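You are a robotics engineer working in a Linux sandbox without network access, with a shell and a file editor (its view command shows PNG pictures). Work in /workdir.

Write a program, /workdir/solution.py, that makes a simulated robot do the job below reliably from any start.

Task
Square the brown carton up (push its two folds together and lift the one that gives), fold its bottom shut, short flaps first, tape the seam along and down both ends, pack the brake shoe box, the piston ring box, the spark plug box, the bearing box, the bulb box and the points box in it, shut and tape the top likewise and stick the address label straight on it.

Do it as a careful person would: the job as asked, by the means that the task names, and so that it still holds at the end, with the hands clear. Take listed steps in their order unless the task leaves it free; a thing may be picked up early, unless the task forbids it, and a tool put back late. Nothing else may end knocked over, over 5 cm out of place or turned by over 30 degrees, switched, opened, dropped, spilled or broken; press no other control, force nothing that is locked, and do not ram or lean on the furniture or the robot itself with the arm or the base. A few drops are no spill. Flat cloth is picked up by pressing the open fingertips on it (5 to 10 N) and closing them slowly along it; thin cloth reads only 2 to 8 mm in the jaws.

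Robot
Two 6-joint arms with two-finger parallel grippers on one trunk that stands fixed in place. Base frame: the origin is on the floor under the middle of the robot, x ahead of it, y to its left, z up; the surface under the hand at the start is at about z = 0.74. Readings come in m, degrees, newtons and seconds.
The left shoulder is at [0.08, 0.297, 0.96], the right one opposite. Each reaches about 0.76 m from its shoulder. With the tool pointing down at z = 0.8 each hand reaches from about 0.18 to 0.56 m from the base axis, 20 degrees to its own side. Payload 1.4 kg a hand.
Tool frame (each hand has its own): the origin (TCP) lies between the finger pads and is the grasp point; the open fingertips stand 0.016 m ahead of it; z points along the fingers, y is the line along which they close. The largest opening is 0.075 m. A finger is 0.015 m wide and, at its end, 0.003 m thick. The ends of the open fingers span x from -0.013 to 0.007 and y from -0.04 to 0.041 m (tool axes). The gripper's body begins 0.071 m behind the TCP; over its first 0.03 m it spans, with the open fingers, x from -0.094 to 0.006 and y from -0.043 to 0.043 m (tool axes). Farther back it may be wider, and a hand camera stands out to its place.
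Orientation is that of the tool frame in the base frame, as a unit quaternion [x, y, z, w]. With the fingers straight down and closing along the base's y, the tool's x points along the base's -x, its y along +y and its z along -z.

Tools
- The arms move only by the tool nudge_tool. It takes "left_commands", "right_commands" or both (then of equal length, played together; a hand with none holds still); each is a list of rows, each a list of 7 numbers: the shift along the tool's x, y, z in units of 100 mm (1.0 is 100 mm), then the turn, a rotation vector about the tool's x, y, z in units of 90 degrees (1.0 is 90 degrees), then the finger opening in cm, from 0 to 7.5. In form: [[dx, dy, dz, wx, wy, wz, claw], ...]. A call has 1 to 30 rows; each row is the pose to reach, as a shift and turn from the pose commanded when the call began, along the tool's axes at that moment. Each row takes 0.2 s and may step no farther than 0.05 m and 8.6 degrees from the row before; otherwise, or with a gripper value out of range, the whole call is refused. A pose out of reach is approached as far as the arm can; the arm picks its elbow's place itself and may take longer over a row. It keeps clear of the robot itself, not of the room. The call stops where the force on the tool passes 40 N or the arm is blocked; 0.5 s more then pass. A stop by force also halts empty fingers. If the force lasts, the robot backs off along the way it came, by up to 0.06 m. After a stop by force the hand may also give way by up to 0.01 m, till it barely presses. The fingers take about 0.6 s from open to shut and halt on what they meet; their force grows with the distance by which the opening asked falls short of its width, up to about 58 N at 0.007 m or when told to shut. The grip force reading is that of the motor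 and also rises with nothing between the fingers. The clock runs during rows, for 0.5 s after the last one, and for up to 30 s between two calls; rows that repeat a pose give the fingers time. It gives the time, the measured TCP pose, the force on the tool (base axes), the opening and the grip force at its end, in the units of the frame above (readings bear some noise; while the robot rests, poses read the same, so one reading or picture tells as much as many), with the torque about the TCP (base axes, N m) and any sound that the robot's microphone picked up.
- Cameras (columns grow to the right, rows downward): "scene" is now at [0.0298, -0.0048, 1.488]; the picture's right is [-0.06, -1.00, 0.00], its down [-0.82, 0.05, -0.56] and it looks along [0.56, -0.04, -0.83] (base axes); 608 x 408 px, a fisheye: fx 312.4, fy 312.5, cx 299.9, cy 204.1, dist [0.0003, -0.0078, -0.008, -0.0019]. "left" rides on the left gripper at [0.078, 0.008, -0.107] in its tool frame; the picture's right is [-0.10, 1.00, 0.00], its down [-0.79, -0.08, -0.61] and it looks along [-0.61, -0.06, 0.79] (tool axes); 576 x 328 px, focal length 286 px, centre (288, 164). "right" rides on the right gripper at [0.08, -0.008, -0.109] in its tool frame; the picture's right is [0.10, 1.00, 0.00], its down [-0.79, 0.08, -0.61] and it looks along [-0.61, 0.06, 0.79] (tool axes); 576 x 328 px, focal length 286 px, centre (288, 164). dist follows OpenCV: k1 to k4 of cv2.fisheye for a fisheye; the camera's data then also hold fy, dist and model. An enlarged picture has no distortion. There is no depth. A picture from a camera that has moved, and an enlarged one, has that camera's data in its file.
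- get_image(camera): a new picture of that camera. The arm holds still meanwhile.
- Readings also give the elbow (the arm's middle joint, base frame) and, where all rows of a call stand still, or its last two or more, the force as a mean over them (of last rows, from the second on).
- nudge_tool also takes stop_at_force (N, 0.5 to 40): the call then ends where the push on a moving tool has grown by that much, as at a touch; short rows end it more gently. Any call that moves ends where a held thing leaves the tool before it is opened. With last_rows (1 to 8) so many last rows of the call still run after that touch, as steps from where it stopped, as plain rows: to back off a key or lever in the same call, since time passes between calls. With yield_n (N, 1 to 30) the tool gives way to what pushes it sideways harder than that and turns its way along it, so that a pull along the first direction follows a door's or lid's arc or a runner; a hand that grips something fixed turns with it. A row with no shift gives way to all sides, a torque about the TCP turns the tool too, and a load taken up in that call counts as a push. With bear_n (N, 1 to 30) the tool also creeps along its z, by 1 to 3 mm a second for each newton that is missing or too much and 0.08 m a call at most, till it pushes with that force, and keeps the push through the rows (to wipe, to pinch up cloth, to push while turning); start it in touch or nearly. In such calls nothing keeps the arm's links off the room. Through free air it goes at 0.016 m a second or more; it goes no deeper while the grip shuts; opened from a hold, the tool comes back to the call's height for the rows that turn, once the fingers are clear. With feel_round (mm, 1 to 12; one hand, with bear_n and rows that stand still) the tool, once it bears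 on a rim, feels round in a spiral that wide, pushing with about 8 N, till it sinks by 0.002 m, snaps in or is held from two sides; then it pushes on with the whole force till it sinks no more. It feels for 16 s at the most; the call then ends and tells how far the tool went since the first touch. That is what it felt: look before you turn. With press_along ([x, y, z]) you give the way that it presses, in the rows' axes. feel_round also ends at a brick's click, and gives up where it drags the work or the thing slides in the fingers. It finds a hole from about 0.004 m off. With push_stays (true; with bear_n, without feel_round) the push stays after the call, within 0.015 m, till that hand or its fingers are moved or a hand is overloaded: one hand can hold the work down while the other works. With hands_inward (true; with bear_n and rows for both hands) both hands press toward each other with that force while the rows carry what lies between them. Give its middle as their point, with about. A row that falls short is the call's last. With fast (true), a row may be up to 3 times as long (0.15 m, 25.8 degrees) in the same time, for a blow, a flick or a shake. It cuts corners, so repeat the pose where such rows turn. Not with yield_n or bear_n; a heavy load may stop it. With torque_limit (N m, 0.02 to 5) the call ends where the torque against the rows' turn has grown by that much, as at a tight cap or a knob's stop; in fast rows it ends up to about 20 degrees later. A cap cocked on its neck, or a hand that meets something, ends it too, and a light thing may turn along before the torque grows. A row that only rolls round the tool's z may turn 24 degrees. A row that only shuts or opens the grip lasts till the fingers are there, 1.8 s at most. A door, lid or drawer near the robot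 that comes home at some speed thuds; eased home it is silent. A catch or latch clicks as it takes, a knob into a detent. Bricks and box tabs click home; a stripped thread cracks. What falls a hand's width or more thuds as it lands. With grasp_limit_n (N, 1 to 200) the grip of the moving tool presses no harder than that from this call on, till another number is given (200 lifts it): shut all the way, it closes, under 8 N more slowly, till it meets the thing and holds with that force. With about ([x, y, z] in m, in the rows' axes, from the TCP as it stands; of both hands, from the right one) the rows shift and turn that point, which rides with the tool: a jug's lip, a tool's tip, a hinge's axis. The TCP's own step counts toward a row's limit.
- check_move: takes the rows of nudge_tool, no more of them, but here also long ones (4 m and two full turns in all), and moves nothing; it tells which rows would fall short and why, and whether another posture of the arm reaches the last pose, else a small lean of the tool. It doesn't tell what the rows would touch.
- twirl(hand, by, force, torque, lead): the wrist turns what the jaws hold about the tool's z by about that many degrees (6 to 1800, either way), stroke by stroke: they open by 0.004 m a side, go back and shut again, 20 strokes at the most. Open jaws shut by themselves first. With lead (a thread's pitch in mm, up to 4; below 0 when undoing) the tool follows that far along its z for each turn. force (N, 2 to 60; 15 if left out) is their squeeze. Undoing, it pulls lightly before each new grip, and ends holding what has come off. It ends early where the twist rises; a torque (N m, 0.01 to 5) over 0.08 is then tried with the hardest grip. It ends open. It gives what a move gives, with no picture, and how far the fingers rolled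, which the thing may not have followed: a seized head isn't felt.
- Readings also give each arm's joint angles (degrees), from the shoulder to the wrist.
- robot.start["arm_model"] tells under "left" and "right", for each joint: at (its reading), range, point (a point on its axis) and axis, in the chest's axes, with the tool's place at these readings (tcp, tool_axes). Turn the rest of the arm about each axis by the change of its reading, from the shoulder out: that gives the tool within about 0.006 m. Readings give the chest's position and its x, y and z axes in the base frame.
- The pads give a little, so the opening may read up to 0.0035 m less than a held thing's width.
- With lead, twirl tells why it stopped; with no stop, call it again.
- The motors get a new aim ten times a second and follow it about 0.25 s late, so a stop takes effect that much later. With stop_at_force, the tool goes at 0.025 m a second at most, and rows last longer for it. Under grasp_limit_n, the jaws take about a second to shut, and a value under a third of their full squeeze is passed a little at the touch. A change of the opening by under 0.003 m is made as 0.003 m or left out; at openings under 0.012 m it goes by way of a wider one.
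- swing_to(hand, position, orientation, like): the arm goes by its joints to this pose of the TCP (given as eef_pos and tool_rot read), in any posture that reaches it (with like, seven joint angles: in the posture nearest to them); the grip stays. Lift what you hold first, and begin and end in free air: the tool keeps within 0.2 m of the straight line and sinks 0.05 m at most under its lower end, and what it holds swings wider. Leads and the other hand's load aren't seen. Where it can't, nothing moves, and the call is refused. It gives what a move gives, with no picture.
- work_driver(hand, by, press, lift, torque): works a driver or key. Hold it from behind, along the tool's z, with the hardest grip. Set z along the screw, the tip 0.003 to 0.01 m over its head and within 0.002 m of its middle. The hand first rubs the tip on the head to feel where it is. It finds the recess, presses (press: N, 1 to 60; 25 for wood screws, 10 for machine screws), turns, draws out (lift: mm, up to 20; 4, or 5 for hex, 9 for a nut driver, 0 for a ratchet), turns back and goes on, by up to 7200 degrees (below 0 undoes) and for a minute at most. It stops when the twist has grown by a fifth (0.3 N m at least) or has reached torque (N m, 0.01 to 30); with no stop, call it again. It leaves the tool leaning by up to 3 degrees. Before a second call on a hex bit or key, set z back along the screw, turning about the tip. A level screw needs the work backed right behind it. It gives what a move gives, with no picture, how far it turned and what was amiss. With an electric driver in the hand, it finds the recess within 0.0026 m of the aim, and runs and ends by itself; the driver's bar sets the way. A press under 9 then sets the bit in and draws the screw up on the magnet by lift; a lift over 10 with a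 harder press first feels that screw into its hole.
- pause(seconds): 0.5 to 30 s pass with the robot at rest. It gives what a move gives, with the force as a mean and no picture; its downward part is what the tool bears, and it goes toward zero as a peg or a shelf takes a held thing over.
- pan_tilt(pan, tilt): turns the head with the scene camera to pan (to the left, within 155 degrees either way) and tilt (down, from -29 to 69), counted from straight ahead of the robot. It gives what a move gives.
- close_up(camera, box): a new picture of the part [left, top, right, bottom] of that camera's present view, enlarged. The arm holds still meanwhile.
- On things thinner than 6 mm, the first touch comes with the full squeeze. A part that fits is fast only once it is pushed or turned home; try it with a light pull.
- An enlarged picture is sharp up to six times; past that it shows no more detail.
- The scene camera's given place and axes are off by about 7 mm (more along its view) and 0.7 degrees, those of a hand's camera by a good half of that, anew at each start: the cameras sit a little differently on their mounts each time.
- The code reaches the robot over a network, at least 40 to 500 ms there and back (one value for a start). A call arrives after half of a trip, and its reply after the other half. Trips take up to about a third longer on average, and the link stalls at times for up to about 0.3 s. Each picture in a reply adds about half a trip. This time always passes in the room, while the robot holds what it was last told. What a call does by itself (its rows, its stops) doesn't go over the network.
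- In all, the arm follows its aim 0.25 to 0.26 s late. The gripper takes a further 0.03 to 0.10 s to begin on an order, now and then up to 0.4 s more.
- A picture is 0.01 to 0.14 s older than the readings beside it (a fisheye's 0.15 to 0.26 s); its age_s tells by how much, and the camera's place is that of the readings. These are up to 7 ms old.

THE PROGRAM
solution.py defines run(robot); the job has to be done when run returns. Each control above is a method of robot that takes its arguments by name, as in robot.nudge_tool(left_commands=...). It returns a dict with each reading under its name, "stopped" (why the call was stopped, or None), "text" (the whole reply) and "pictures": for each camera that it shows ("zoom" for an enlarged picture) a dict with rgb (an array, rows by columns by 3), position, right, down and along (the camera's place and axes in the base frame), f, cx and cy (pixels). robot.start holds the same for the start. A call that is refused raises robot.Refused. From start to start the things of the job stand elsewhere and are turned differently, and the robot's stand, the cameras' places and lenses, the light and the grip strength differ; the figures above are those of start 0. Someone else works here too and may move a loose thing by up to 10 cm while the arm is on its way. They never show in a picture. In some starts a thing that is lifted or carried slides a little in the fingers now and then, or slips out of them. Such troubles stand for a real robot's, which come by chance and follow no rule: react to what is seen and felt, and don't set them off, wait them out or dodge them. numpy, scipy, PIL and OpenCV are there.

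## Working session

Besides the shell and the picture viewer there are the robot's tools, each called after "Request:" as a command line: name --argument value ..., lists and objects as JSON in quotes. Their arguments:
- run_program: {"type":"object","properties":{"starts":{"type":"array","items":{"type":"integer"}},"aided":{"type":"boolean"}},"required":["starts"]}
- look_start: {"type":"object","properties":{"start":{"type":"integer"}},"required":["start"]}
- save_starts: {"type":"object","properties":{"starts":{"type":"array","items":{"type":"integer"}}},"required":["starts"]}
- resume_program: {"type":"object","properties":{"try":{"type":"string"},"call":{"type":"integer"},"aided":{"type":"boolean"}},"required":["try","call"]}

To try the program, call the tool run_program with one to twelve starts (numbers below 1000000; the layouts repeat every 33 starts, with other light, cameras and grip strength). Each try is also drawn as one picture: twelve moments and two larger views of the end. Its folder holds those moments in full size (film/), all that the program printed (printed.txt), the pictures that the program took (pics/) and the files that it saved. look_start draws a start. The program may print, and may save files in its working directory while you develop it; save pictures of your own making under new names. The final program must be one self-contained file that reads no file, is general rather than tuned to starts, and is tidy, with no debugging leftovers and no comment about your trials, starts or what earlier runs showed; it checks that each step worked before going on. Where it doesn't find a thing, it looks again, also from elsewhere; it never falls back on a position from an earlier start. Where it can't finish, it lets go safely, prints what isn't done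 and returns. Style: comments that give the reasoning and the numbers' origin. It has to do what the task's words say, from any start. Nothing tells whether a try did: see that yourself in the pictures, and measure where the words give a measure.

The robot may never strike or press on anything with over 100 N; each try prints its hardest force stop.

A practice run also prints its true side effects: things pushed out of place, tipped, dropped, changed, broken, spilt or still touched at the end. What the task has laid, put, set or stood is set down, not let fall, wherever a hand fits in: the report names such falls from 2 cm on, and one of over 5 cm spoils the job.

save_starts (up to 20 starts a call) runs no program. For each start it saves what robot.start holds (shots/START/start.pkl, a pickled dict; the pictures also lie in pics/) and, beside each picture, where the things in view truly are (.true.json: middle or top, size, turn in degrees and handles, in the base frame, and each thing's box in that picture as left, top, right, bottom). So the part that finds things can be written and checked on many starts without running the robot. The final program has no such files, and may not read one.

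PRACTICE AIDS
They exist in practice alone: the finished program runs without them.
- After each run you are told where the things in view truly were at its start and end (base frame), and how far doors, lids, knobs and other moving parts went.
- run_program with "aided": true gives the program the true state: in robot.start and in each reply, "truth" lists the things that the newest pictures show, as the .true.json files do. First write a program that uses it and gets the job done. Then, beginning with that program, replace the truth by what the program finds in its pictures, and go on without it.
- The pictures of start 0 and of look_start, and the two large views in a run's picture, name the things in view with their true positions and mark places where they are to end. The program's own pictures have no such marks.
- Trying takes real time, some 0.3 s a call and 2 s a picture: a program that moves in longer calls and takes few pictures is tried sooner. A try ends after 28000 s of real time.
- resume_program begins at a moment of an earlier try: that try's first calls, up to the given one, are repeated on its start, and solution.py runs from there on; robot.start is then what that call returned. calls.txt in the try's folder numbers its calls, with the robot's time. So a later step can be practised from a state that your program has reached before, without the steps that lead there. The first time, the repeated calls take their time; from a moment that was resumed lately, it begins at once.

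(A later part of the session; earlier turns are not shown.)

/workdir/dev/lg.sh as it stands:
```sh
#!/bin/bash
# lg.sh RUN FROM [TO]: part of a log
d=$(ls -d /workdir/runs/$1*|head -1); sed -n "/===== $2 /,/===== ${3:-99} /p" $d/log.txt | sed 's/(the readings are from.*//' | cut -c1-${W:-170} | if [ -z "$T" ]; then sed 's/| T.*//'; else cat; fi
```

View /workdir/runs/057_start0/film.png

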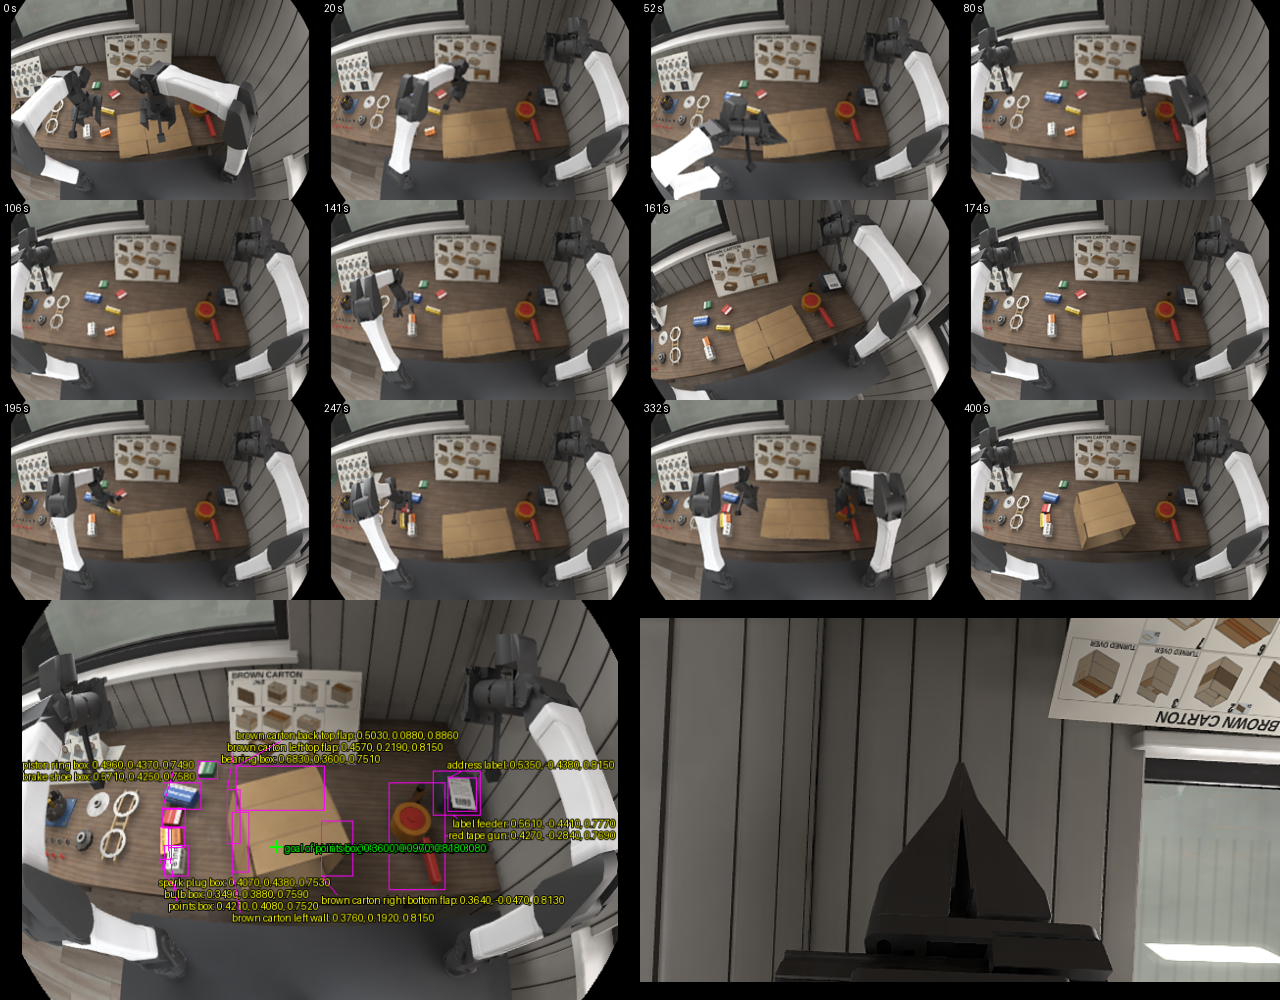

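```bash
cd /workdir/dev; T=1 W=230 ./lg.sh 057 2; grep -n "mount" ../runs/057_start0/log.txt | head -1 | cut -c1-700; sed -n 1,80p ../runs/057_start0/log.txt | grep -v '^ *[0-9]* *[0-9.]*      ' | cut -c1-150
```

```text
227  251.8 ===== 2 squaring the carton real 342
228  251.8 carton Tube [0.338 0.076 6.75  2.5  ] T[0.344 0.078 0.742] y7 t0 
228  251.8 > drag_flat
230  257.9      l [0.334 0.116 0.799] e[0 0 0] r1 o0.0 r [ 0.361 -0.114  0.8  ] e[ 1 -1  1] r1 o0.0 | T[0.344 0.078 0.742] y7 t0 
231  257.9 carton Tube [0.338 0.076 6.75  2.   ] T[0.344 0.078 0.742] y7 t0 
232  262.5      l [0.394 0.123 0.749] e[-41   0   0] r8 F4 o0.0 r [ 0.395 -0.111  0.753] e[-40  -4   4] r7 F4 o0.0 | T[0.395 0.083 0.742] y0 t0 
233  264.9      l [0.441 0.121 0.798] e[  6  -2 -11] r1 o0.0 r [ 0.439 -0.102  0.798] e[  4   5 -11] r1 o0.0 | T[0.427 0.09  0.742] y2 t0 
235  269.3 carton Tube [0.423 0.087 2.    1.5  ] T[0.427 0.09  0.742] y2 t0 
237  274.9      l [0.419 0.218 0.79 ] e[1 2 0] r1 o0.0 r [ 0.433 -0.19   0.791] e[ 0 -1  1] r1 o0.0 | T[0.427 0.09  0.742] y2 t0 
238  275.9      l [0.418 0.217 0.789] e[-1  1 -1] r1 o0.0 r [ 0.432 -0.189  0.79 ] e[0 0 0] r1 o0.0 | T[0.427 0.09  0.742] y2 t0 
239  275.9 carton Tube [0.423 0.088 2.    1.5  ] T[0.427 0.09  0.742] y2 t0 
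240  277.9      l [0.419 0.215 0.74 ] e[ 1 -1  3] r1 o0.0 r [ 0.434 -0.188  0.74 ] e[2 1 3] r1 o0.0 | T[0.427 0.09  0.742] y2 t0 
241  279.3      l [0.418 0.2   0.74 ] e[-1  1  2] r1 o0.0 r [ 0.432 -0.173  0.74 ] e[ 0 -4  2] r1 o0.0 | T[0.426 0.088 0.742] y2 t0 
243  289.3      l [0.424 0.246 0.742] e[ 6 47 -2] r9 o0.0 r [ 0.469 -0.101  0.82 ] e[  45 -141  -41] r28 o0.0 | T[0.442 0.141 0.766] y8 t12 
244  295.7      l [0.418 0.383 0.799] e[  4  35 -31] r12 o0.0 r [0.418 0.018 0.79 ] e[ -5 -57 -25] r11 o0.0 | T[0.421 0.275 0.796] y1 t5 
245  300.6      r [ 0.423 -0.116  0.89 ] e[ -7   3 -14] r1 o0.0 | T[0.43  0.239 0.742] y-2 t0 
247  305.0 carton Tube [ 0.427  0.24  -1.75   0.   ] T[0.43  0.239 0.742] y-2 t0 
247  305.0 PRINT the carton is not square; trying again
248  306.0      l [0.472 0.42  1.156] e[0 0 0] r0 o0.0 r [ 0.498 -0.3    1.133] e[0 0 0] r0 o0.0 | T[0.43  0.239 0.742] y-2 t0 
250  308.0 ===== 2 squaring the carton real 411
251  308.0 carton Tube [ 0.426  0.239 -1.75   1.   ] T[0.43  0.239 0.742] y-2 t0 
251  308.0 > drag_flat
253  313.9      l [0.428 0.28  0.799] e[1 1 0] r1 o0.0 r [0.423 0.05  0.802] e[2 1 3] r1 o0.0 | T[0.43  0.239 0.742] y-2 t0 
254  314.9      l [0.427 0.279 0.798] e[ 0  0 -1] r1 o0.0 r [0.421 0.05  0.799] e[1 1 0] r1 o0.0 | T[0.43  0.239 0.742] y-2 t0 
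255  314.9 carton Tube [ 0.427  0.24  -1.75   0.5  ] T[0.43  0.239 0.742] y-2 t0 
256  320.2      l [0.438 0.141 0.75 ] e[ 3 18  1] r3 F4 o0.0 r [ 0.441 -0.092  0.755] e[ 6 15  6] r3 F4 o0.0 | T[0.443 0.103 0.742] y0 t0 
257  322.6      l [0.427 0.112 0.796] e[ -8 -11 -13] r1 o0.0 r [ 0.418 -0.117  0.794] e[-17 -11 -15] r1 o0.0 | T[0.444 0.085 0.742] y-3 t0 
259  327.2 carton Tube [ 0.441  0.083 -2.75   1.   ] T[0.444 0.085 0.742] y-3 t0 
261  332.9      l [0.448 0.212 0.792] e[1 1 2] r1 o0.0 r [ 0.429 -0.194  0.791] e[1 0 1] r1 o0.0 | T[0.444 0.085 0.742] y-3 t0 
262  333.8      l [0.448 0.211 0.79 ] e[1 0 0] r1 o0.0 r [ 0.427 -0.194  0.789] e[-1  0 -1] r1 o0.0 | T[0.444 0.085 0.742] y-3 t0 
263  333.8 carton Tube [ 0.44   0.083 -2.5    1.   ] T[0.444 0.085 0.742] y-3 t0 
264  335.8      l [0.448 0.21  0.74 ] e[ 1 -1  3] r1 o0.0 r [ 0.433 -0.188  0.742] e[5 5 5] r2 o0.0 | T[0.444 0.085 0.742] y-3 t0 
265  337.2      l [0.448 0.209 0.74 ] e[ 2 15  2] r2 o0.0 r [ 0.429 -0.175  0.74 ] e[ 0 -1  2] r1 o0.0 | T[0.444 0.086 0.742] y-3 t0 
267  347.2      l [0.451 0.206 0.742] e[ 5 12 -2] r3 o0.0 r [0.439 0.045 0.884] e[ 1 11 22] r5 o0.0 | T[0.448 0.095 0.743] y-4 t1 
268  353.7      l [0.452 0.338 0.818] e[ -2  -6 -12] r8 o0.0 r [0.44  0.073 0.827] e[ 0  2 11] r2 o0.0 | T[0.448 0.107 0.742] y-3 t0 
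269  358.5      r [ 0.424 -0.121  0.891] e[ -7   2 -14] r1 o0.0 | T[0.447 0.108 0.742] y-4 t0 
271  362.7 carton Tube [ 0.441  0.097 -3.75  89.   ] T[0.447 0.108 0.742] y-4 t0 
271  362.7 ===== 3 standing it on its top real 476
272  362.7 carton Tube [ 0.441  0.097 -3.5   89.   ] T[0.447 0.108 0.742] y-4 t0 
272  362.7 > tumble
273  362.7 carton Tube [ 0.441  0.097 -3.5   89.   ] T[0.447 0.108 0.742] y-4 t0 
275  368.8      l [0.427 0.246 0.817] e[1 2 0] r1 o0.0 r [ 0.408 -0.048  0.818] e[1 0 1] r1 o0.0 | T[0.447 0.108 0.742] y-4 t0 rw=85
276  369.8      l [0.425 0.245 0.816] e[-1  1 -1] r1 o0.0 r [ 0.407 -0.048  0.817] e[-1  0  0] r1 o0.0 | T[0.447 0.108 0.742] y-4 t0 rw=85
277  369.8 carton Tube [ 0.441  0.097 -3.5   89.   ] T[0.447 0.108 0.742] y-4 t0 rw=85
278  372.6      l [0.424 0.207 0.818] e[ 1 -3  1] r1 F6 o0.0 r [ 0.403 -0.018  0.811] e[-7 -5 -6] r1 F6 o0.0 | T[0.449 0.126 0.745] y-4 t1 rw=62
280  380.6      l [0.404 0.152 0.946] e[ -6 -17  11] r3 F6 o0.0 r [ 0.406 -0.042  0.938] e[-4 13  3] r2 F6 o0.0 | T[0.367 0.095 0.838] y15 t39 rw=52
281  383.2      l [0.404 0.146 0.912] e[ -6 -22  27] r6 F6 o0.0 r [ 0.412 -0.043  0.895] e[ 2 12 10] r3 F6 o0.0 | T[0.37  0.105 0.811] y19 t31 rw=48
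282  385.4      l [0.407 0.211 0.907] e[-3 -7 -1] r0 o0.0 r [ 0.402 -0.102  0.897] e[ -8   2 -11] r1 o0.0 | T[0.403 0.111 0.742] y18 t0 rw=69
284  389.4 carton Tube [ 0.397  0.112 18.5   69.   ] T[0.403 0.111 0.742] y18 t0 rw=69
284  389.4 PRINT the carton has not turned over; trying again
285  390.7      l [0.474 0.415 1.154] e[0 0 0] r0 o0.0 r [ 0.497 -0.299  1.13 ] e[ 0  0 -1] r0 o0.0 | T[0.403 0.111 0.742] y18 t0 rw=69
287  392.6 ===== 3 standing it on its top real 515
288  392.6 carton Tube [ 0.398  0.112 18.25  69.   ] T[0.403 0.111 0.742] y18 t0 rw=69
288  392.6 > slide
289  392.6 carton Tube [ 0.397  0.112 18.75  69.   ] T[0.403 0.111 0.742] y18 t0 rw=69
289  392.6 PRINT the carton stands where the hands can't take it; trying again
290  394.2      l [0.475 0.416 1.155] e[ 1 -1  0] r0 o0.0 r [ 0.498 -0.3    1.133] e[0 1 0] r0 o0.0 | T[0.403 0.111 0.742] y18 t0 rw=69
292  396.2 ===== 3 standing it on its top real 520
293  396.2 carton Tube [ 0.397  0.112 18.75  69.   ] T[0.403 0.111 0.742] y18 t0 rw=69
293  396.2 > slide
294  396.2 carton Tube [ 0.397  0.112 18.75  69.   ] T[0.403 0.111 0.742] y18 t0 rw=69
294  396.2 PRINT the carton stands where the hands can't take it; trying again
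295  397.8      l [0.475 0.417 1.155] e[ 1 -1  0] r0 o0.0 r [ 0.498 -0.301  1.135] e[0 0 0] r0 o0.0 | T[0.403 0.111 0.742] y18 t0 rw=69
297  399.8 ===== 3 standing it on its top real 525
298  399.8 carton Tube [ 0.397  0.112 18.75  69.   ] T[0.403 0.111 0.742] y18 t0 rw=69
298  399.8 > slide
299  399.8 carton Tube [ 0.397  0.112 18.75  69.   ] T[0.403 0.111 0.742] y18 t0 rw=69
299  399.8 PRINT Stopped: the carton stands where the hands can't take it. Not done: standing it on its top, folding the short bottom flaps, folding the long bottom flaps, taping the bottom, laying the carton down, standing it upr
299  399.8 END real 528
52: 76  105.5 mount [-0.004 -9.79  -9.674 -0.356  0.281  0.16 ] [(array([-0.209, -0.073, -0.135, -4.323, -0.495,  0.   ]), array([-21.148,   2.838,   1.222])), (array([-0.14 ,  0.609,  0.068, -0.573, -0.921,  0.   ]), array([-0.64 , -4.646,  2.749]))] 0.2420000000000001 -0.5399999999999998 [0.41 0.03 0.  ] [(array([0.81, 0.07]), array([0.1  , 0.214])), (array([0.468, 0.652]), array([0.138, 0.06 ])), (array([0.542, 0.738]), array([0.04, 0.01]))]
  0    0.0 ===== 0 looking over the table real 0
  6    5.1 carton Tube [0.337 0.079 7.25  0.   ] T[0.344 0.078 0.742] y7 t0 
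  7    5.1 label [ 0.529 -0.431  0.815] y-6 err [-6.  7.  0.] -0
 10    5.1 brake shoe box [0.556 0.407 0.758] y80 err [-13.  -0.   0.] 1
 11    5.1 bulb box [0.34  0.36  0.759] y12 err [-10.  -1.   0.] 1
 12    5.1 spark plug box [0.468 0.257 0.753] y71 err [-11.   0.   0.] 0
 13    5.1 points box [0.336 0.254 0.752] y-69 err [-10.  -0.   0.] 1
 14    5.1 bearing box [0.669 0.36  0.751] y-2 err [-14.  -0.   0.] 1
 15    5.1 piston ring box [0.589 0.227 0.749] y38 err [-12.   2.   0.] 0
 16    5.1 gun [ 0.423 -0.278  0.769] y6 err [-5.  4.  0.] -0
 17    5.1 > calibrate
 21   18.7 tip left [0.514 0.1   0.738] None
 26   27.6 tip left [0.511 0.038 0.739] [-4.  5.]
 31   37.0 tip left [0.533 0.099 0.733] None
 34   43.6 tip left [0.268 0.086 0.836] [-2.7  8. ]
 36   48.3 tip left [ 0.272 -0.029  0.858] [4.3 8.2]
 38   51.7 tip left [0.222 0.04  0.981] [ 0.3 11. ]
 43   64.6 tip right [ 0.293 -0.241  0.74 ] [-5.5  2. ]
 48   73.9 tip right [0.515 0.038 0.746] [1.5 6.3]
 53   83.6 tip right [ 0.553 -0.096  0.746] None
 57   92.7 tip right [ 0.29  -0.087  0.836] [1.5 2.2]
 59   97.8 tip right [0.263 0.029 0.852] [2.  4.7]
 61  101.2 tip right [ 0.233 -0.038  0.979] [-0.2  4.7]
 65  105.5 carton Tube [0.338 0.077 6.75  2.5  ] T[0.344 0.078 0.742] y7 t0 
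 66  105.5 label [ 0.533 -0.443  0.815] y-6 err [-2. -5.  0.] -0
 69  105.5 brake shoe box [0.562 0.407 0.758] y-100 err [-7. -0.  0.] 1
 70  105.5 bulb box [0.345 0.362 0.759] y11 err [-5.  1.  0.] 0
 71  105.5 spark plug box [0.473 0.257 0.753] y71 err [-6. -0.  0.] 0
 72  105.5 points box [0.339 0.254 0.752] y-70 err [-7.  0.  0.] 0
 73  105.5 bearing box [0.676 0.359 0.751] y-3 err [-7. -1.  0.] 0
 74  105.5 piston ring box [0.595 0.225 0.749] y37 err [-6. -0.  0.] -1
 75  105.5 gun [ 0.424 -0.286  0.769] y6 err [-4. -4.  0.] 0
 76  105.5 ===== 1 making room real 132
 76  105.5 mount [-0.004 -9.79  -9.674 -0.356  0.281  0.16 ] [(array([-0.209, -0.073, -0.135, -4.323, -0.495,  0.   ]), array([-21.148,   2.838,   1.2
 76  105.5 > shift_box points box
 77  105.5 points box [0.339 0.254 0.752] y-70 err [-7.  0.  0.] 0
 77  105.5 > carry_box points box
 77  105.5 > take_box points box
 81  116.9 points box [0.339 0.254 0.752] y-69 err [-7. -0.  0.] 1
 97  144.5 points box None
101  144.5 points box None
105  147.2 points box None
111  149.8 points box None
115  152.2 PRINT the points box is not to be seen; trying again
118  155.1 > shift_box points box
120  155.1 points box None
124  155.1 points box None
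128  157.9 points box None
134  160.5 points box None
```

```bash
cd /workdir/dev; cat mont.py; cd ../runs/057_start0; python - <<'E'
import cv2,numpy as np,glob
fs=['o097_box.jpg']+sorted(glob.glob('o2*_carton.jpg'))[:19]
ims=[]
for f in fs:
    im=cv2.resize(cv2.imread(f),(256,256)); cv2.putText(im,f[:4],(3,14),0,.5,(0,255,255),1); ims.append(im)
cv2.imwrite('/tmp/m.jpg',np.vstack([np.hstack(ims[i:i+5]) for i in range(0,20,5)]))
E
```

```text
import sys
from PIL import Image,ImageDraw
def mont(files,out,cols=3,w=608):
    ims=[Image.open(f).convert('RGB') for f in files]
    ims=[i.resize((w,int(i.height*w/i.width)),Image.LANCZOS) if i.width!=w else i for i in ims]
    rows=[ims[i:i+cols] for i in range(0,len(ims),cols)]
    H=sum(max(i.height for i in r) for r in rows)
    M=Image.new('RGB',(w*min(cols,len(ims)),H));y=0;k=0;d=ImageDraw.Draw(M)
    for r in rows:
        for j,i in enumerate(r):
            M.paste(i,(j*w,y)); d.text((j*w+3,y+3),files[k].split('/')[-1][:-4],fill=(255,255,0));k+=1
        y+=max(i.height for i in r)
    M.save(out)
if __name__=='__main__':
    mont(sys.argv[3:],'/workdir/v/m.png',int(sys.argv[1]),int(sys.argv[2]))
```

View /tmp/m.jpg

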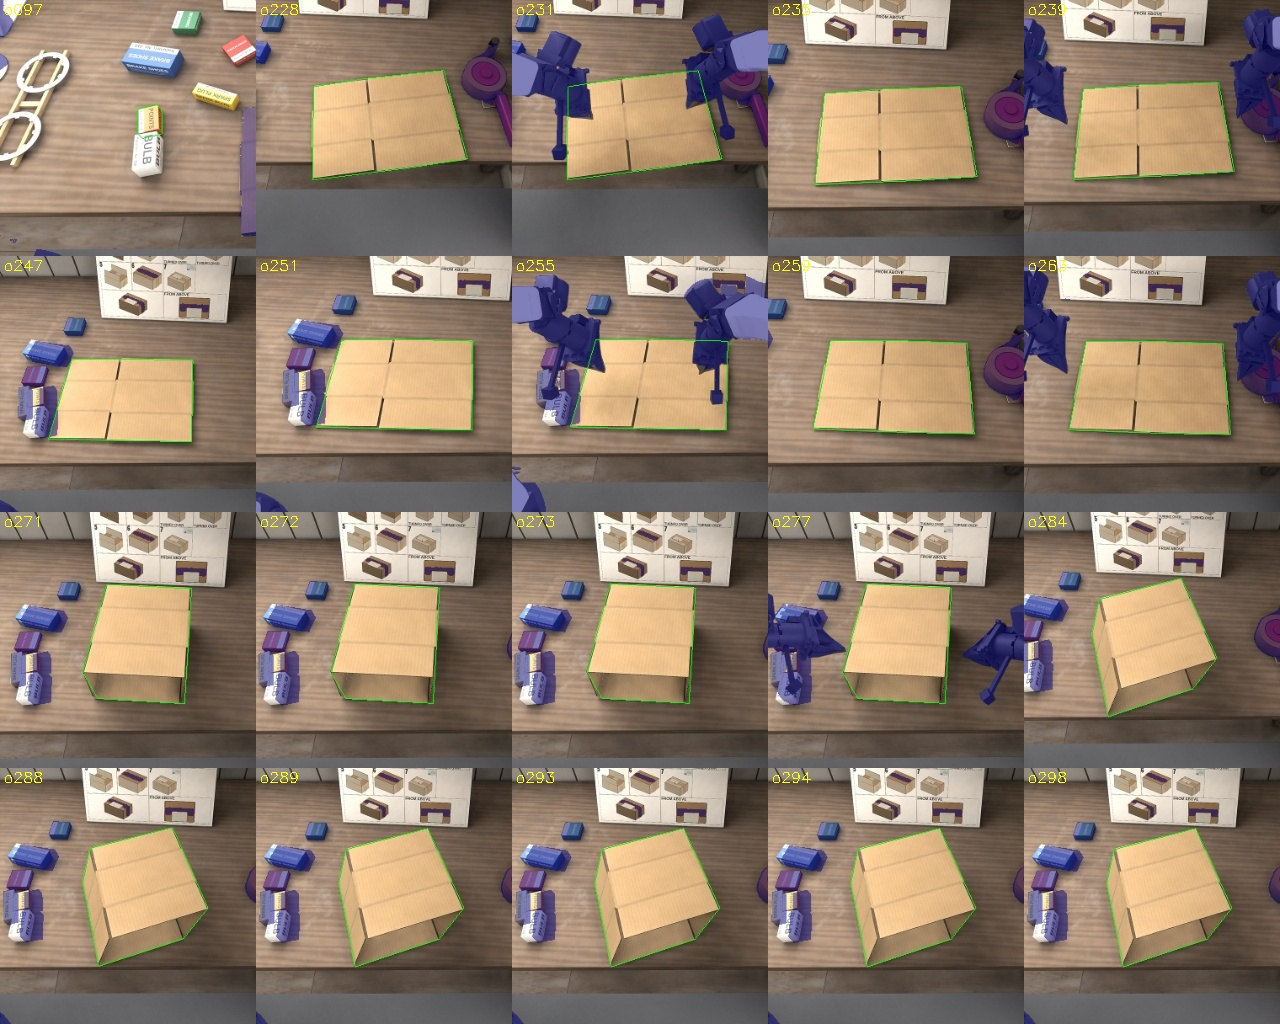

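```bash
cd /workdir/dev; wc h?.py; cat h1.py | cut -c1-260
```

```text
  147   500  8752 h1.py
   26    68  1857 h2.py
   58   222  4195 h3.py
  231   790 14804 total
HS=(('left',1),('right',-1))
def lerp(a,b,t): return np.array(a,float)+(np.array(b,float)-a)*t
def turn_short(B,C,y0,C1,y1,top):
    def pose(s,t,half,F=0,up=0):
        R0=rot(Z,y0+(y1-y0)*t); R=rot(Z,(y0+(y1-y0)*t)*.5)@rot(Y,-25)@rot(X,-s*50)@DOWN@rot(Z,s*-20); h='left' if s>0 else 'right'
        return pushed(h,tip(lerp(C,C1,t)+R0[:,1]*s*half+Z*(top-.035+up),R),R,-R0[:,1]*s*F)+(0,)
    B.go(**{h:[pose(s,0,.16,up=.04),pose(s,0,.13)] for h,s in HS})
    B.go(**{h:[pose(s,0,.113),pose(s,0,.113,3),pose(s,.5,.113,3),pose(s,1,.113,3),pose(s,1,.113,3),pose(s,1,.135)] for h,s in HS},v=.008,w=3)
    B.go(**{h:pose(s,1,.17,up=.08) for h,s in HS})
def turn_long(B,C,y0,C1,y1,top):
    def pose(s,t,half,up=0):
        y=y0+(y1-y0)*t; R0=rot(Z,y); k=(y-20)/48
        R=ypr(*(lerp((-89,61,-100),(-90,45,-97),k) if s>0 else lerp((0,45,45),(45,42,56),k)))
        return tip(lerp(C,C1,t)+R0@V(half,.08,0)*s+Z*(top-.03+up),R),R,0
    def pre(s):
        p,R,g=pose(s,0,.105,.06); return p+rot(Z,y0)[:,1]*s*.08,R,g
    for h,s in HS: B.joint(h,*pre(s))
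    B.go(**{h:pose(s,0,.105) for h,s in HS})
    B.go(**{h:[pose(s,t,.078) for t in np.linspace(0,1,5)] for h,s in HS},v=.008,w=3,hold=2)
    B.go(**{h:[pose(s,1,.11),pose(s,1,.125,.07)] for h,s in HS})
def long_flaps(B,C,R0,top):
    def pose(s,a,out=0,F=0):
        k=np.clip(a/88,0,1); R=ypr(*(lerp((-76,52,-117),(-75,49,-92),k) if s>0 else lerp((83,44,124),(86,47,86),k)))
        n=Z*cs(a)[1]+R0[:,0]*s*cs(a)[0]; return pushed('left' if s>0 else 'right',tip(flap_pt(C,R0,top,X*s,.076,a,.05)+out,R),R,-n*F)+(0,)
    for h,s in HS: B.joint(h,*pose(s,0,R0[:,0]*s*.05))
    B.go(**{h:[pose(s,a,F=np.interp(a,[-10,20,90],[0,3,5])) for a in np.linspace(-10,90,9)] for h,s in HS},v=.012,hold=18); B.pic('scene'); tr(B,'held'); B.st()
    B.go(**{h:[pose(s,a) for a in (80,50,20)]+[pose(s,20,R0[:,0]*s*.05+Z*.04)] for h,s in HS},v=.02); B.pic('scene'); tr(B,'free')
def state(B):
    B.pic('scene'); T=B.truth['brown carton']; y=T['yaw']+90; R0=rot(Z,y); tr(B)
    return V(*T['centre'][:2],0)+R0[:,0]*.0765,y,R0
def sf_pose(C,R0,top,s,a,F=0,r=.054):
    h='left' if s>0 else 'right'; g=np.interp(a,[0,60,100,150],[55,38,18,2]); b=np.interp(a,[0,100],[25,14] if s<0 else [-10,8])
    R=R0@rot(Y,-b)@rot(X,-s*g)@DOWN
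    d=R0[:,1]*s; n=Z*cs(a)[1]+d*cs(a)[0]
    return pushed(h,tip(flap_pt(C,R0,top-.004,Y*s,.111,a,r)-R0[:,0]*.022,R),R,-n*F)+(0,)
def short_flaps(B,C,R0,top,a0=-25):
    def arc(A,F=0,**k): B.go(**{h:[sf_pose(C,R0,top,s,a,F) for a in A] for h,s in HS},**k)
    for h,s in HS: B.joint(h,*sf_pose(C,R0,top,s,a0))
    arc(np.linspace(a0+10,154,10),3.5,v=.02); B.read(B.r.pause(seconds=4)); B.pic('scene'); tr(B,'deep'); B.st()
    arc(np.linspace(150,45,6),v=.02); tr(B,'back')
    B.go(**{h:(B.a[h].cp+R0[:,1]*s*.06+Z*.04,) for h,s in HS})
def lf_R(s,a):
    k=np.clip(a/88,0,1); return ypr(*(lerp((-76,52,-117),(-75,49,-92),k) if s>0 else lerp((83,44,124),(86,47,86),k)))
HN={1:'left',-1:'right'}
def press(s,P,R,F=V(0,0,0),g=0): return pushed(HN[s],tip(P,R),R,F)+(g,)
def fold_long(B,C,R0,top,s,first):
    d=R0[:,0]*s; back=C-d*.08+Z*(top-.012); Rb=lf_R(-s,0)
    def pt(a,r): return flap_pt(C,R0,top,X*s,.076,a,r)
    A={HN[s]:press(s,pt(0,.058)+d*.03,lf_R(s,0)),HN[-s]:press(-s,back-d*.03,Rb)}
    if first:
        for h in A: B.joint(h,*A[h])
    B.go(**A)
    P=[];Q=[]
    for a,r,F in ((0,.058,0),(8,.058,7),(20,.06,8),(35,.062,7),(50,.058,6),(70,.054,6),(90,.05,6)):
        n=Z*cs(a)[1]+d*cs(a)[0]; dn=Z*F*.3*cs(a)[0]
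        P.append(press(s,pt(a,r),lf_R(s,a),-n*F-dn)); Q.append(press(-s,back,Rb,d*F*cs(a)[0]))
    B.go(**{HN[s]:P,HN[-s]:Q},v=.008,hold=15); B.pic('scene'); tr(B,'held')
    B.go(**{HN[s]:[press(s,pt(a,.055),lf_R(s,a)) for a in (70,45,20)]+[press(s,pt(0,.058)+d*.03,lf_R(s,0))],HN[-s]:[press(-s,back-d*.03,Rb)]*4},v=.02); tr(B,'free')
def hold1(C,R0,top,up=0,F=0,a=.07):
    R=R0@ypr(-90,42,0); return pushed('left',tip(C+R0[:,1]*a+Z*(top+.003+up),R),R,-Z*F)+(7.5,)
def jaw_fold(B,C,R0,top):
    trim={h:0. for h,s in HS}
    def nominal(s,gam,out,hh):
        d=R0[:,0]*s
        R,w=jaw_R(d,gam,*((34,-5,-1) if s>0 else (15,1,1)))
        return tip(C+d*(.076+.003+out)+Z*(top+hh)+w*.039,R),R
    def pose(s,gam,out,hh,F=0):
        p,R=nominal(s,gam,out,hh); p1,R1=pushed(HN[s],p,R,-R0[:,0]*s*F)
        p1[2]=p[2]+.3*(p1[2]-p[2])+trim[HN[s]]
        return p1,R1,7.5
    def both(L,**k):
        B.go(**{h:[pose(s,*x) for x in L] for h,s in HS},**k)
        for h,s in HS:
            e=B.a[h].p-nominal(s,*L[-1][:3])[0]
            trim[h]-=.7*e[2]
    for h,s in HS: B.joint(h,*pose(s,38,.075,0))
    both([(38,.052,-.004)])
    both([(38,.04,-.004,4)],v=.008)
    both([(38,.02,-.004,7)],v=.008)
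    both([(38,0,-.004,10)],v=.008,hold=2)
    both([(52,0,-.015,7)],v=.008,w=3)
    both([(62,0,-.015,6)],v=.008,w=3,hold=12); B.pic('scene'); tr(B,'turned')
    both([(52,0,-.015,0),(40,.01,0),(38,.075,.02)],v=.015,w=4)
def flatten_long(B,C,R0,top):
    def pose(s,a,out=0,F=0):
        n=Z*cs(a)[1]+R0[:,0]*s*cs(a)[0]; R=lf_R(s,a)
        return pushed(HN[s],tip(flap_pt(C,R0,top,X*s,.076,a,.05)+out,R),R,-n*F)+(0,)
    for h,s in HS: B.joint(h,*pose(s,15,R0[:,0]*s*.03))
    B.go(**{h:[pose(s,a,F=np.interp(a,[20,50,90],[0,4,7])) for a in np.linspace(20,90,7)] for h,s in HS},v=.012,hold=18); B.pic('scene'); tr(B,'held'); B.st()
    B.go(**{h:[pose(s,a) for a in (80,60,40)]+[pose(s,40,R0[:,0]*s*.07+Z*.03)] for h,s in HS},v=.02)
def take_gun(B):
    B.joint('left',V(.25,.45,.98),DOWN,7.5)
    B.joint('right',V(.2,-.42,1.0),DOWN,6)
    z=zoom_at(B,'scene',V(.47,-.33,.77),.45)
    hd,yaw,hub=find_gun(z,V(.47,-.33)); print(hd,yaw,hub)
    G=rot(Z,yaw); R=G@gripR(0,0); p=hd+G[:,0]*.04
    B.go(right=[(p+Z*.2,R),(p+Z*.07,R,6)],hold=2)
    B.go(right=(p,R,6),v=.015,hold=2)
    B.go(right=(None,None,0),hold=4); B.st('grip','r')
    B.go(right=(p+Z*.1,R),v=.015)
    G=rot(Z,-80); p=V(.35,-.27,.769)
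    B.go(right=[(p+Z*.1,G@gripR(0,0)),(p+Z*.04,None)])
    B.go(right=(p+Z*.003,None),v=.008,hold=2)
    B.go(right=(None,None,6),hold=3); B.go(right=(p+Z*.14,None))
    B.joint('right',V(.25,-.4,.98),DOWN); B.pic('scene')
    T=B.truth['red tape gun']; print(T); G=rot(Z,T['yaw']); p=V(*T['centre'])+G@GRIP; R=G@gripR(15,1); p[2]=.757
    B.joint('right',p-R[:,2]*.12,R); B.go(right=(p,R),v=.015,hold=2)
    B.go(right=(None,None,0),hold=4); gt(B,'grip')
    B.go(right=(p+Z*.2,None),v=.02,hold=2); B.pic('scene'); gt(B,'lift')
def park_gun(B):
    G=rot(Z,-80); R=G@gripR(15,1); p=V(.35,-.29,.759)
    B.joint('right',p+Z*.2,R,0); B.go(right=(p+Z*.06,R),hold=2); gt(B,'above')
    B.go(right=(p+Z*.003,R),v=.008,hold=3); gt(B,'down')
    B.go(right=(None,None,6),hold=3); B.go(right=(p-R[:,2]*.13,R))
def turn_cw(B,C,y0,C1,y1,top):
    def pose(s,t,half,up=0):
        y=y0+(y1-y0)*t; R0=rot(Z,y)
        T=((-65,57,-69),(-77,57,-122),(-61,39,-130)) if s>0 else ((93,53,151),(91,59,123),(94,71,14))
        T=((-77,55,-100),(-77,55,-115),(-61,39,-130)) if s>0 else ((90,58,90),(91,60,80),(94,68,50))
        R=ypr(*[np.interp(y,(15,40,66),[t[i] for t in T]) for i in range(3)])
        return tip(lerp(C,C1,t)+R0@V(.05,half,0)*s+Z*(top-.037+up),R),R,0
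    for h,s in HS: B.joint(h,*pose(s,0,.135,.055))
    B.go(**{h:pose(s,0,.13) for h,s in HS})
    B.go(**{h:[pose(s,t,.113) for t in np.linspace(0,1,7)] for h,s in HS},v=.008,w=3,hold=2)
    B.go(**{h:[pose(s,1,.14),pose(s,1,.16,.02)] for h,s in HS})
def pinch_R(s,b): return rot(Y,-b)@rot(X,-s*45)@DOWN@rot(Z,-s*40)
def quarter(B,C,R0,off,z0,zmax,z1,dx=0,F=6,n=14,dy=0):
    ax,ay=R0[:,0],R0[:,1]
    def pose(s,x,z,b,w,F=0):
        R=pinch_R(s,b*.75+5); return press(s,C+ax*x+Z*z+ay*(s*w+dy*np.clip((40-b)/58,0,1)),R,-ay*s*F+Z*.4*(F>0))
    def both(L,**k): B.go(**{h:[pose(s,*x) for x in L] for h,s in HS},**k)
    def show(t):
        if QUIET and t not in ('free','low'): return
        B.pic('scene'); T=B.truth['brown carton']; o=''
        for h,s in HS:
            w=V(*B.truth['brown carton %s wall'%h]['centre']); a=B.a[h]; d=(a.p+a.R[:,2]*.016-w); c,sn=cs(T['tilt']-TL); x,z=d@ax,d[2]
            o+=' %s %d,%d,%d F%.1f'%(h[0],(x*c-z*sn)*1e3,(x*sn+z*c)*1e3,d@ay*s*1e3,a.f@ay*s)
        print(t,T['centre'],T['yaw'],T['tilt'],o)
    TL=B.truth['brown carton']['tilt']
    for h,s in HS: B.joint(h,*pose(s,off,z0+.03,40,.16))
    both([(off,z0,40,.135)],hold=1)
    both([(off,z0,40,.113),(off,z0,40,.112,F)],v=.008,hold=2); show('pinch')
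    for t in np.arange(1,n+1)/n:
        both([(off+dx*t,z0+(zmax-z0)*np.sin(min(1,t*1.5)*np.pi/2),40-58*t,.112,F)],v=.006,w=3); show('%.2f'%t)
    both([(off+dx,z1+.02,-18,.112,F)],v=.01); show('low')
    both([(off+dx,z1-.003,-18,.112,F)],v=.006,hold=2); show('down')
    both([(off+dx,z1,-18,.125),(off+dx,z1+.02,-18,.16)],v=.01); show('free')
```

```bash
cd /workdir/dev; grep -l "def square\|def flip\|def stand" *.py; grep -n "def " lib1.py h2.py h3.py | cut -c1-140; for f in $(grep -l "def square\|def squar" *.py | tail -1); do sed -n '/def squar/,/^def /p' $f | cut -c1-260; done
```

```text
lib1.py:1:def ortho(cam,z,c,half,res=.001):
lib1.py:6:def hsv(im):
lib1.py:8:def blobs(m,amin):
lib1.py:10:def find_gun(cam,c):
lib1.py:20:def gunR(Hd,lam):
lib1.py:22:def gripR(tau,flip):
lib1.py:24:def hdir(a): return V(*cs(a),0)
lib1.py:26:def gun_tool(P,H,lam,tau=0,grip=GRIP):
lib1.py:28:def roller_of(a,tau=15,grip=GRIP):
lib1.py:30:def gt(B,tag):
lib1.py:35:def axes_of(h,q):
lib1.py:40:def torques(h,q,loads):
lib1.py:42:def give(h,q,loads): return np.degrees(torques(h,q,loads)/KJ)
lib1.py:44:def gun_cmd(P,H,lam,push=V(0,0,0),tau=15,grip=GRIP):
lib1.py:47:def pushed(h,p,R,F,at=None):
h2.py:1:def run(robot):
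h2.py:16:    def z(tag):
h3.py:2:def boxof(B,n):
h3.py:4:def walls(B):
h3.py:7:def grasps(h,box,obs):
h3.py:19:def via(B,h,p,R,g,z=.97):
h3.py:24:def transfer(B,n,spot,obs):
h3.py:29:    def at(y): T=rot(Z,y); return V(spot[0],spot[1],box[0][2])+T@(p-box[0]),T@R
h3.py:33:def eased(h,P,R):
h3.py:39:def pack(B,n,C,R0,u,lean,zb,bp=10,beta=4,w=-.043,depth=.012,inset=.016):
h3.py:41:    def cand(k):
h3.py:48:    def at(z):
h3.py:56:def labR(az,tau,psi=0): return rot(Z,az)@rot(Y,tau)@rot(Z,psi)@frame(X,y=Z)
h3.py:57:def lab(B,tag):
```

```bash
cd /workdir; ls runs | tr '\n' ' '; for r in 00[3-9] 01[0-4]; do for d in runs/${r}_*; do echo "$d: $(wc -l < $d/calls.txt) $(grep -c . $d/solution.py)"; done; done
```

```text
002_start1 004_start0 005_start0 006_start0 007_start6 008_start6 009_start6 010_start6 011_start6 012_start6 013_start6 014_start6 015_start6 016_start6 017_start6 018_start6 019_start6 020_start6 021_start6 022_start6 023_start6 024_start6 025_start6 026_start6 027_start6 028_start6 029_start6 030_start6 031_start6 032_start6 033_start6 034_start6 035_start6 036_start6 037_start6 038_start6 039_start6 040_start6 041_start6 042_start6 043_start6 044_start6 045_start6 046_start6 047_start0 047_start20 047_start4 047_start6 048_start0 048_start20 048_start4 049_start6 050_start6 051_start6 052_start6 053_start6 054_start2 055_start2 056_start2 057_start0 runs/004_start0:  20
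runs/005_start0: 13 18
runs/006_start0: 17 158
runs/007_start6: 26 177
runs/008_start6: 1 166
runs/009_start6: 20 176
runs/010_start6: 23 182
runs/011_start6: 49 177
runs/012_start6: 47 178
runs/013_start6: 45 178
runs/014_start6: 64 208bash: runs/004_start0/calls.txt: No such file or directory
```

```bash
cd /workdir; for r in 009 010 012 013; do echo == $r; sed -n '/^def run/,$p' runs/${r}_*/solution.py | cut -c1-240; done; tail -30 runs/013*/printed.txt | cut -c1-220
```

```text
== 009
def run(robot):
    B=Bot(robot)
    B.go(left=(V(.25,.45,.96),DOWN))
    out=[]
    for m,p,R in poses():
        if m<3: continue
        for g in (0,7.5):
            B.joint('right',p,R,g); B.go(right=(p,R),hold=3)
            c=zoom_at(B,'scene',p-R[:,2]*.09,.30); out.append((c,B.Rt.p,B.Rt.R))
    pickle.dump(out,open('grip.pkl','wb'))
== 010
def run(robot):
    B=Bot(robot); c,R0,ax,ay=cf(B); D=R0@DOWN
    pl=c+ay*.04; pr=c-ay*.19
    B.go(left=(tip(pl+Z*.1,D),D,0),right=(tip(pr+Z*.1,D),D,0))
    B.go(left=(tip(pl-Z*.004,D),),right=(tip(pr-Z*.004,D),),v=.02); B.st()
    d=V(-.04,.02,0)
    B.go(left=(B.L.cp+d,),right=(B.Rt.cp+d,),v=.01); B.st(); tr(B,'drag')
    B.go(left=(B.L.cp+Z*.06,),right=(B.Rt.cp+Z*.06,)); tr(B)
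    c,R0,ax,ay=cf(B)
    RL=R0@rot(X,-20)@DOWN; RR=R0@rot(X,15)@DOWN
    pl=c+ay*.128; pr=c-ay*.275
    B.go(left=[(tip(pl+Z*.06,RL),RL,0),(tip(pl-Z*.006,RL),)],right=[(tip(pr+Z*.06,RR),RR,0),(tip(pr-Z*.006,RR),)],v=.02); B.st()
    B.go(left=(tip(c+ay*.112-Z*.003,RL),),right=(tip(c-ay*.258-Z*.002,RR),),v=.005); B.st(); tr(B)
    B.pic('scene')
    h=c-ay*.11+Z*.002
    for a in (3,6,10,20,30,45,60,75,90):
        RR=R0@rot(X,15+min(a,45)*.6)@DOWN; RL=R0@rot(X,-20-min(a,60)*.4)@DOWN
        p=h+.140*(-ay*np.cos(np.radians(a))+Z*np.sin(np.radians(a)))-ay*.002
        B.go(right=(tip(p,RR),RR),left=(tip(c+ay*.112-Z*.002,RL),RL),v=.008); B.st(a,'r'); tr(B)
        if a in (20,60,90): B.pic('scene')
    B.go(right=(B.Rt.cp-ay*.03,),v=.008); tr(B,'back')
    B.go(right=(B.Rt.cp-ay*.03,),v=.008); tr(B,'back')
    B.go(right=(B.Rt.cp-ay*.06,),v=.008); tr(B,'back')
    B.pic('scene'); tr(B)
== 012
def run(robot):
    B=Bot(robot); c,R0,ax,ay=cf(B); tr(B)
    H=(('left',1),('right',-1)); ro=RO
    P0=c+Z*.077-ax*.03
    def both(P,b,w): return {h:(tip(P+ay*s*w,R0@squeeze_pose(s,b,ro)),R0@squeeze_pose(s,b,ro),0) for h,s in H}
    B.go(left=(B.L.cp+ay*.02+Z*.03,),right=(B.Rt.cp+Z*.02,))
    B.go(**both(P0+Z*.02,65,.15)); B.go(**both(P0,65,.13)); B.st()
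    B.go(**both(P0,65,.095),v=.01); B.st(); tr(B)
    B.pic('scene')
    for t in (10,30,50,70,80):
        P=P0+ax*(-.02*t/90)+Z*(.112*np.sin(np.radians(min(90,t*1.5))))
        B.go(**both(P,65-t,.095),v=.015,w=5); B.st(t); print(B.truth['brown carton']['centre'],B.truth['brown carton']['tilt'],B.truth['brown carton']['foot_top_z']); tr(B)
    B.pic('scene')
    P[2]=.895
    B.go(**both(P,-15,.095),v=.005,w=5); B.st(t); tr(B)
    B.go(**both(P,-15,.14),v=.01); tr(B)
    B.pic('scene'); print(B.last['truth'])
RO=-40
== 013
def run(robot):
    B=Bot(robot); c,R0,ax,ay=cf(B); tr(B)
    H=(('left',1),('right',-1)); ro=-40
    P0=c+Z*.077-ax*.025
    def both(P,b,w): return {h:(tip(P+ay*s*w,R0@squeeze_pose(s,b,ro)),R0@squeeze_pose(s,b,ro),0) for h,s in H}
    B.go(left=(B.L.cp+ay*.02+Z*.03,),right=(B.Rt.cp+Z*.02,))
    B.go(**both(P0+Z*.02,65,.15)); B.go(**both(P0,65,.13))
    B.go(**both(P0,65,.098),v=.01)
    for t in (10,30,50,70,85):
        P=P0+ax*(.0*t/90)+Z*(.135*np.sin(np.radians(min(90,t*1.8))))
        B.go(**both(P,65-t,.098)|{},v=.015,w=5); tr(B,t)
    B.st()
    P[2]=.885
    B.go(**both(P,-15,.098),v=.005,w=5); B.st(t); tr(B)
    B.go(**both(P,-15,.14),v=.01); tr(B)
    B.pic('scene'); tr(B)
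    for t in B.last['truth']:
        if 'carton' in t['name']: print(t['name'][13:],t.get('centre'),t.get('pivot'),t.get('axis'))
 64.7 C[0.415, 0.049, 0.742] y-89.0 t0 rw=89.8 lw=89.8 rbf=-0 rtf=-0 ltf=1.2 lbf=1.4 bw=90.2
10 72.0 C[0.406, 0.052, 0.765] y-89.0 t10 lw=90 rbf=-0 rw=90 lbf=1.4 ltf=1.2 rtf=-0 bw=90 bbf=-0.1
30 73.7 C[0.355, 0.051, 0.834] y-89.0 t46 lw=90 rbf=-0 rw=90 lbf=1.4 ltf=1.2 rtf=-0 bw=90
50 75.2 C[0.319, 0.052, 0.892] y-90.0 t78 rbf=-0 lw=90 lbf=1.4 rw=90 ltf=1.2 rtf=-0 bbf=-0.1
70 76.7 C[0.31, 0.051, 0.904] y-90.0 t88 rbf=-0 lw=90 lbf=1.4 rw=90 ltf=1.2 rtf=-0 bbf=-0.1
85 78.0 C[0.306, 0.051, 0.914] y-90.0 t96 rbf=-0 lw=90 lbf=1.4 rw=90 ltf=1.2 rtf=-0 bbf=-0.1
 t=78.0 l p=[0.3889 0.1758 0.9509] err=[ -3.1  17.9 -11.7] rerr=[ 4.  -0.8 -1.1] F=[-3.1  5.5 -0.6] T=[ 0.08 -0.06 -0.05] op=0.0 gr=45.8
 t=78.0 r p=[ 0.3927 -0.0757  0.9497] err=[ -3.1 -15.  -12.9] rerr=[-3.9  0.2  0.2] F=[-6.3 -4.6 -1. ] T=[-0.13 -0.05  0.02] op=0.0 gr=45.9
85 t=81.5 l p=[0.3899 0.1765 0.8906] err=[-1.1 18.6 -5.3] rerr=[ 3.3 -0.6 -0.4] F=[0.6 4.7 2.1] T=[0.16 0.05 0.01] op=0.0 gr=45.9
85 t=81.5 r p=[ 0.3961 -0.0753  0.8906] err=[  1.3 -14.6  -5.3] rerr=[-2.4 -0.  -0.4] F=[ 2.4 -5.4  1.6] T=[-0.12  0.01  0.03] op=0.0 gr=45.6
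 81.5 C[0.311, 0.051, 0.866] y-90.0 t90 lw=89.8 rw=89.8 rbf=-0 lbf=1.4 ltf=1.2 rtf=-0 bw=90.2
 83.2 C[0.311, 0.05, 0.866] y-90.0 t90 lw=89.8 rw=89.8 rbf=-0 lbf=1.4 ltf=1.2 rtf=-0 bw=90.2
 83.2 C[0.311, 0.05, 0.866] y-90.0 t90 lw=89.8 rw=89.8 rbf=-0 lbf=1.4 ltf=1.2 rtf=-0 bw=90.2
 [0.311, 0.05, 0.866] None None
inside None None None
left wall [0.387, 0.162, 0.866] [0.462, 0.161, 0.866] [0.0, 0.0, 1.0]
right wall [0.388, -0.061, 0.866] [0.313, -0.06, 0.866] [0.0, 0.0, 1.0]
right bottom flap [0.388, -0.061, 0.951] [0.388, -0.061, 0.913] [-1.0, 0.0, 0.0]
left bottom flap [0.387, 0.161, 0.951] [0.387, 0.162, 0.913] [1.0, 0.0, 0.0]
left top flap [0.387, 0.161, 0.782] [0.387, 0.162, 0.82] [-1.0, 0.0, 0.0]
right top flap [0.388, -0.061, 0.782] [0.388, -0.061, 0.82] [1.0, 0.0, 0.0]
back wall [0.464, 0.051, 0.866] [0.463, -0.059, 0.866] [0.0, 0.0, 1.0]
```

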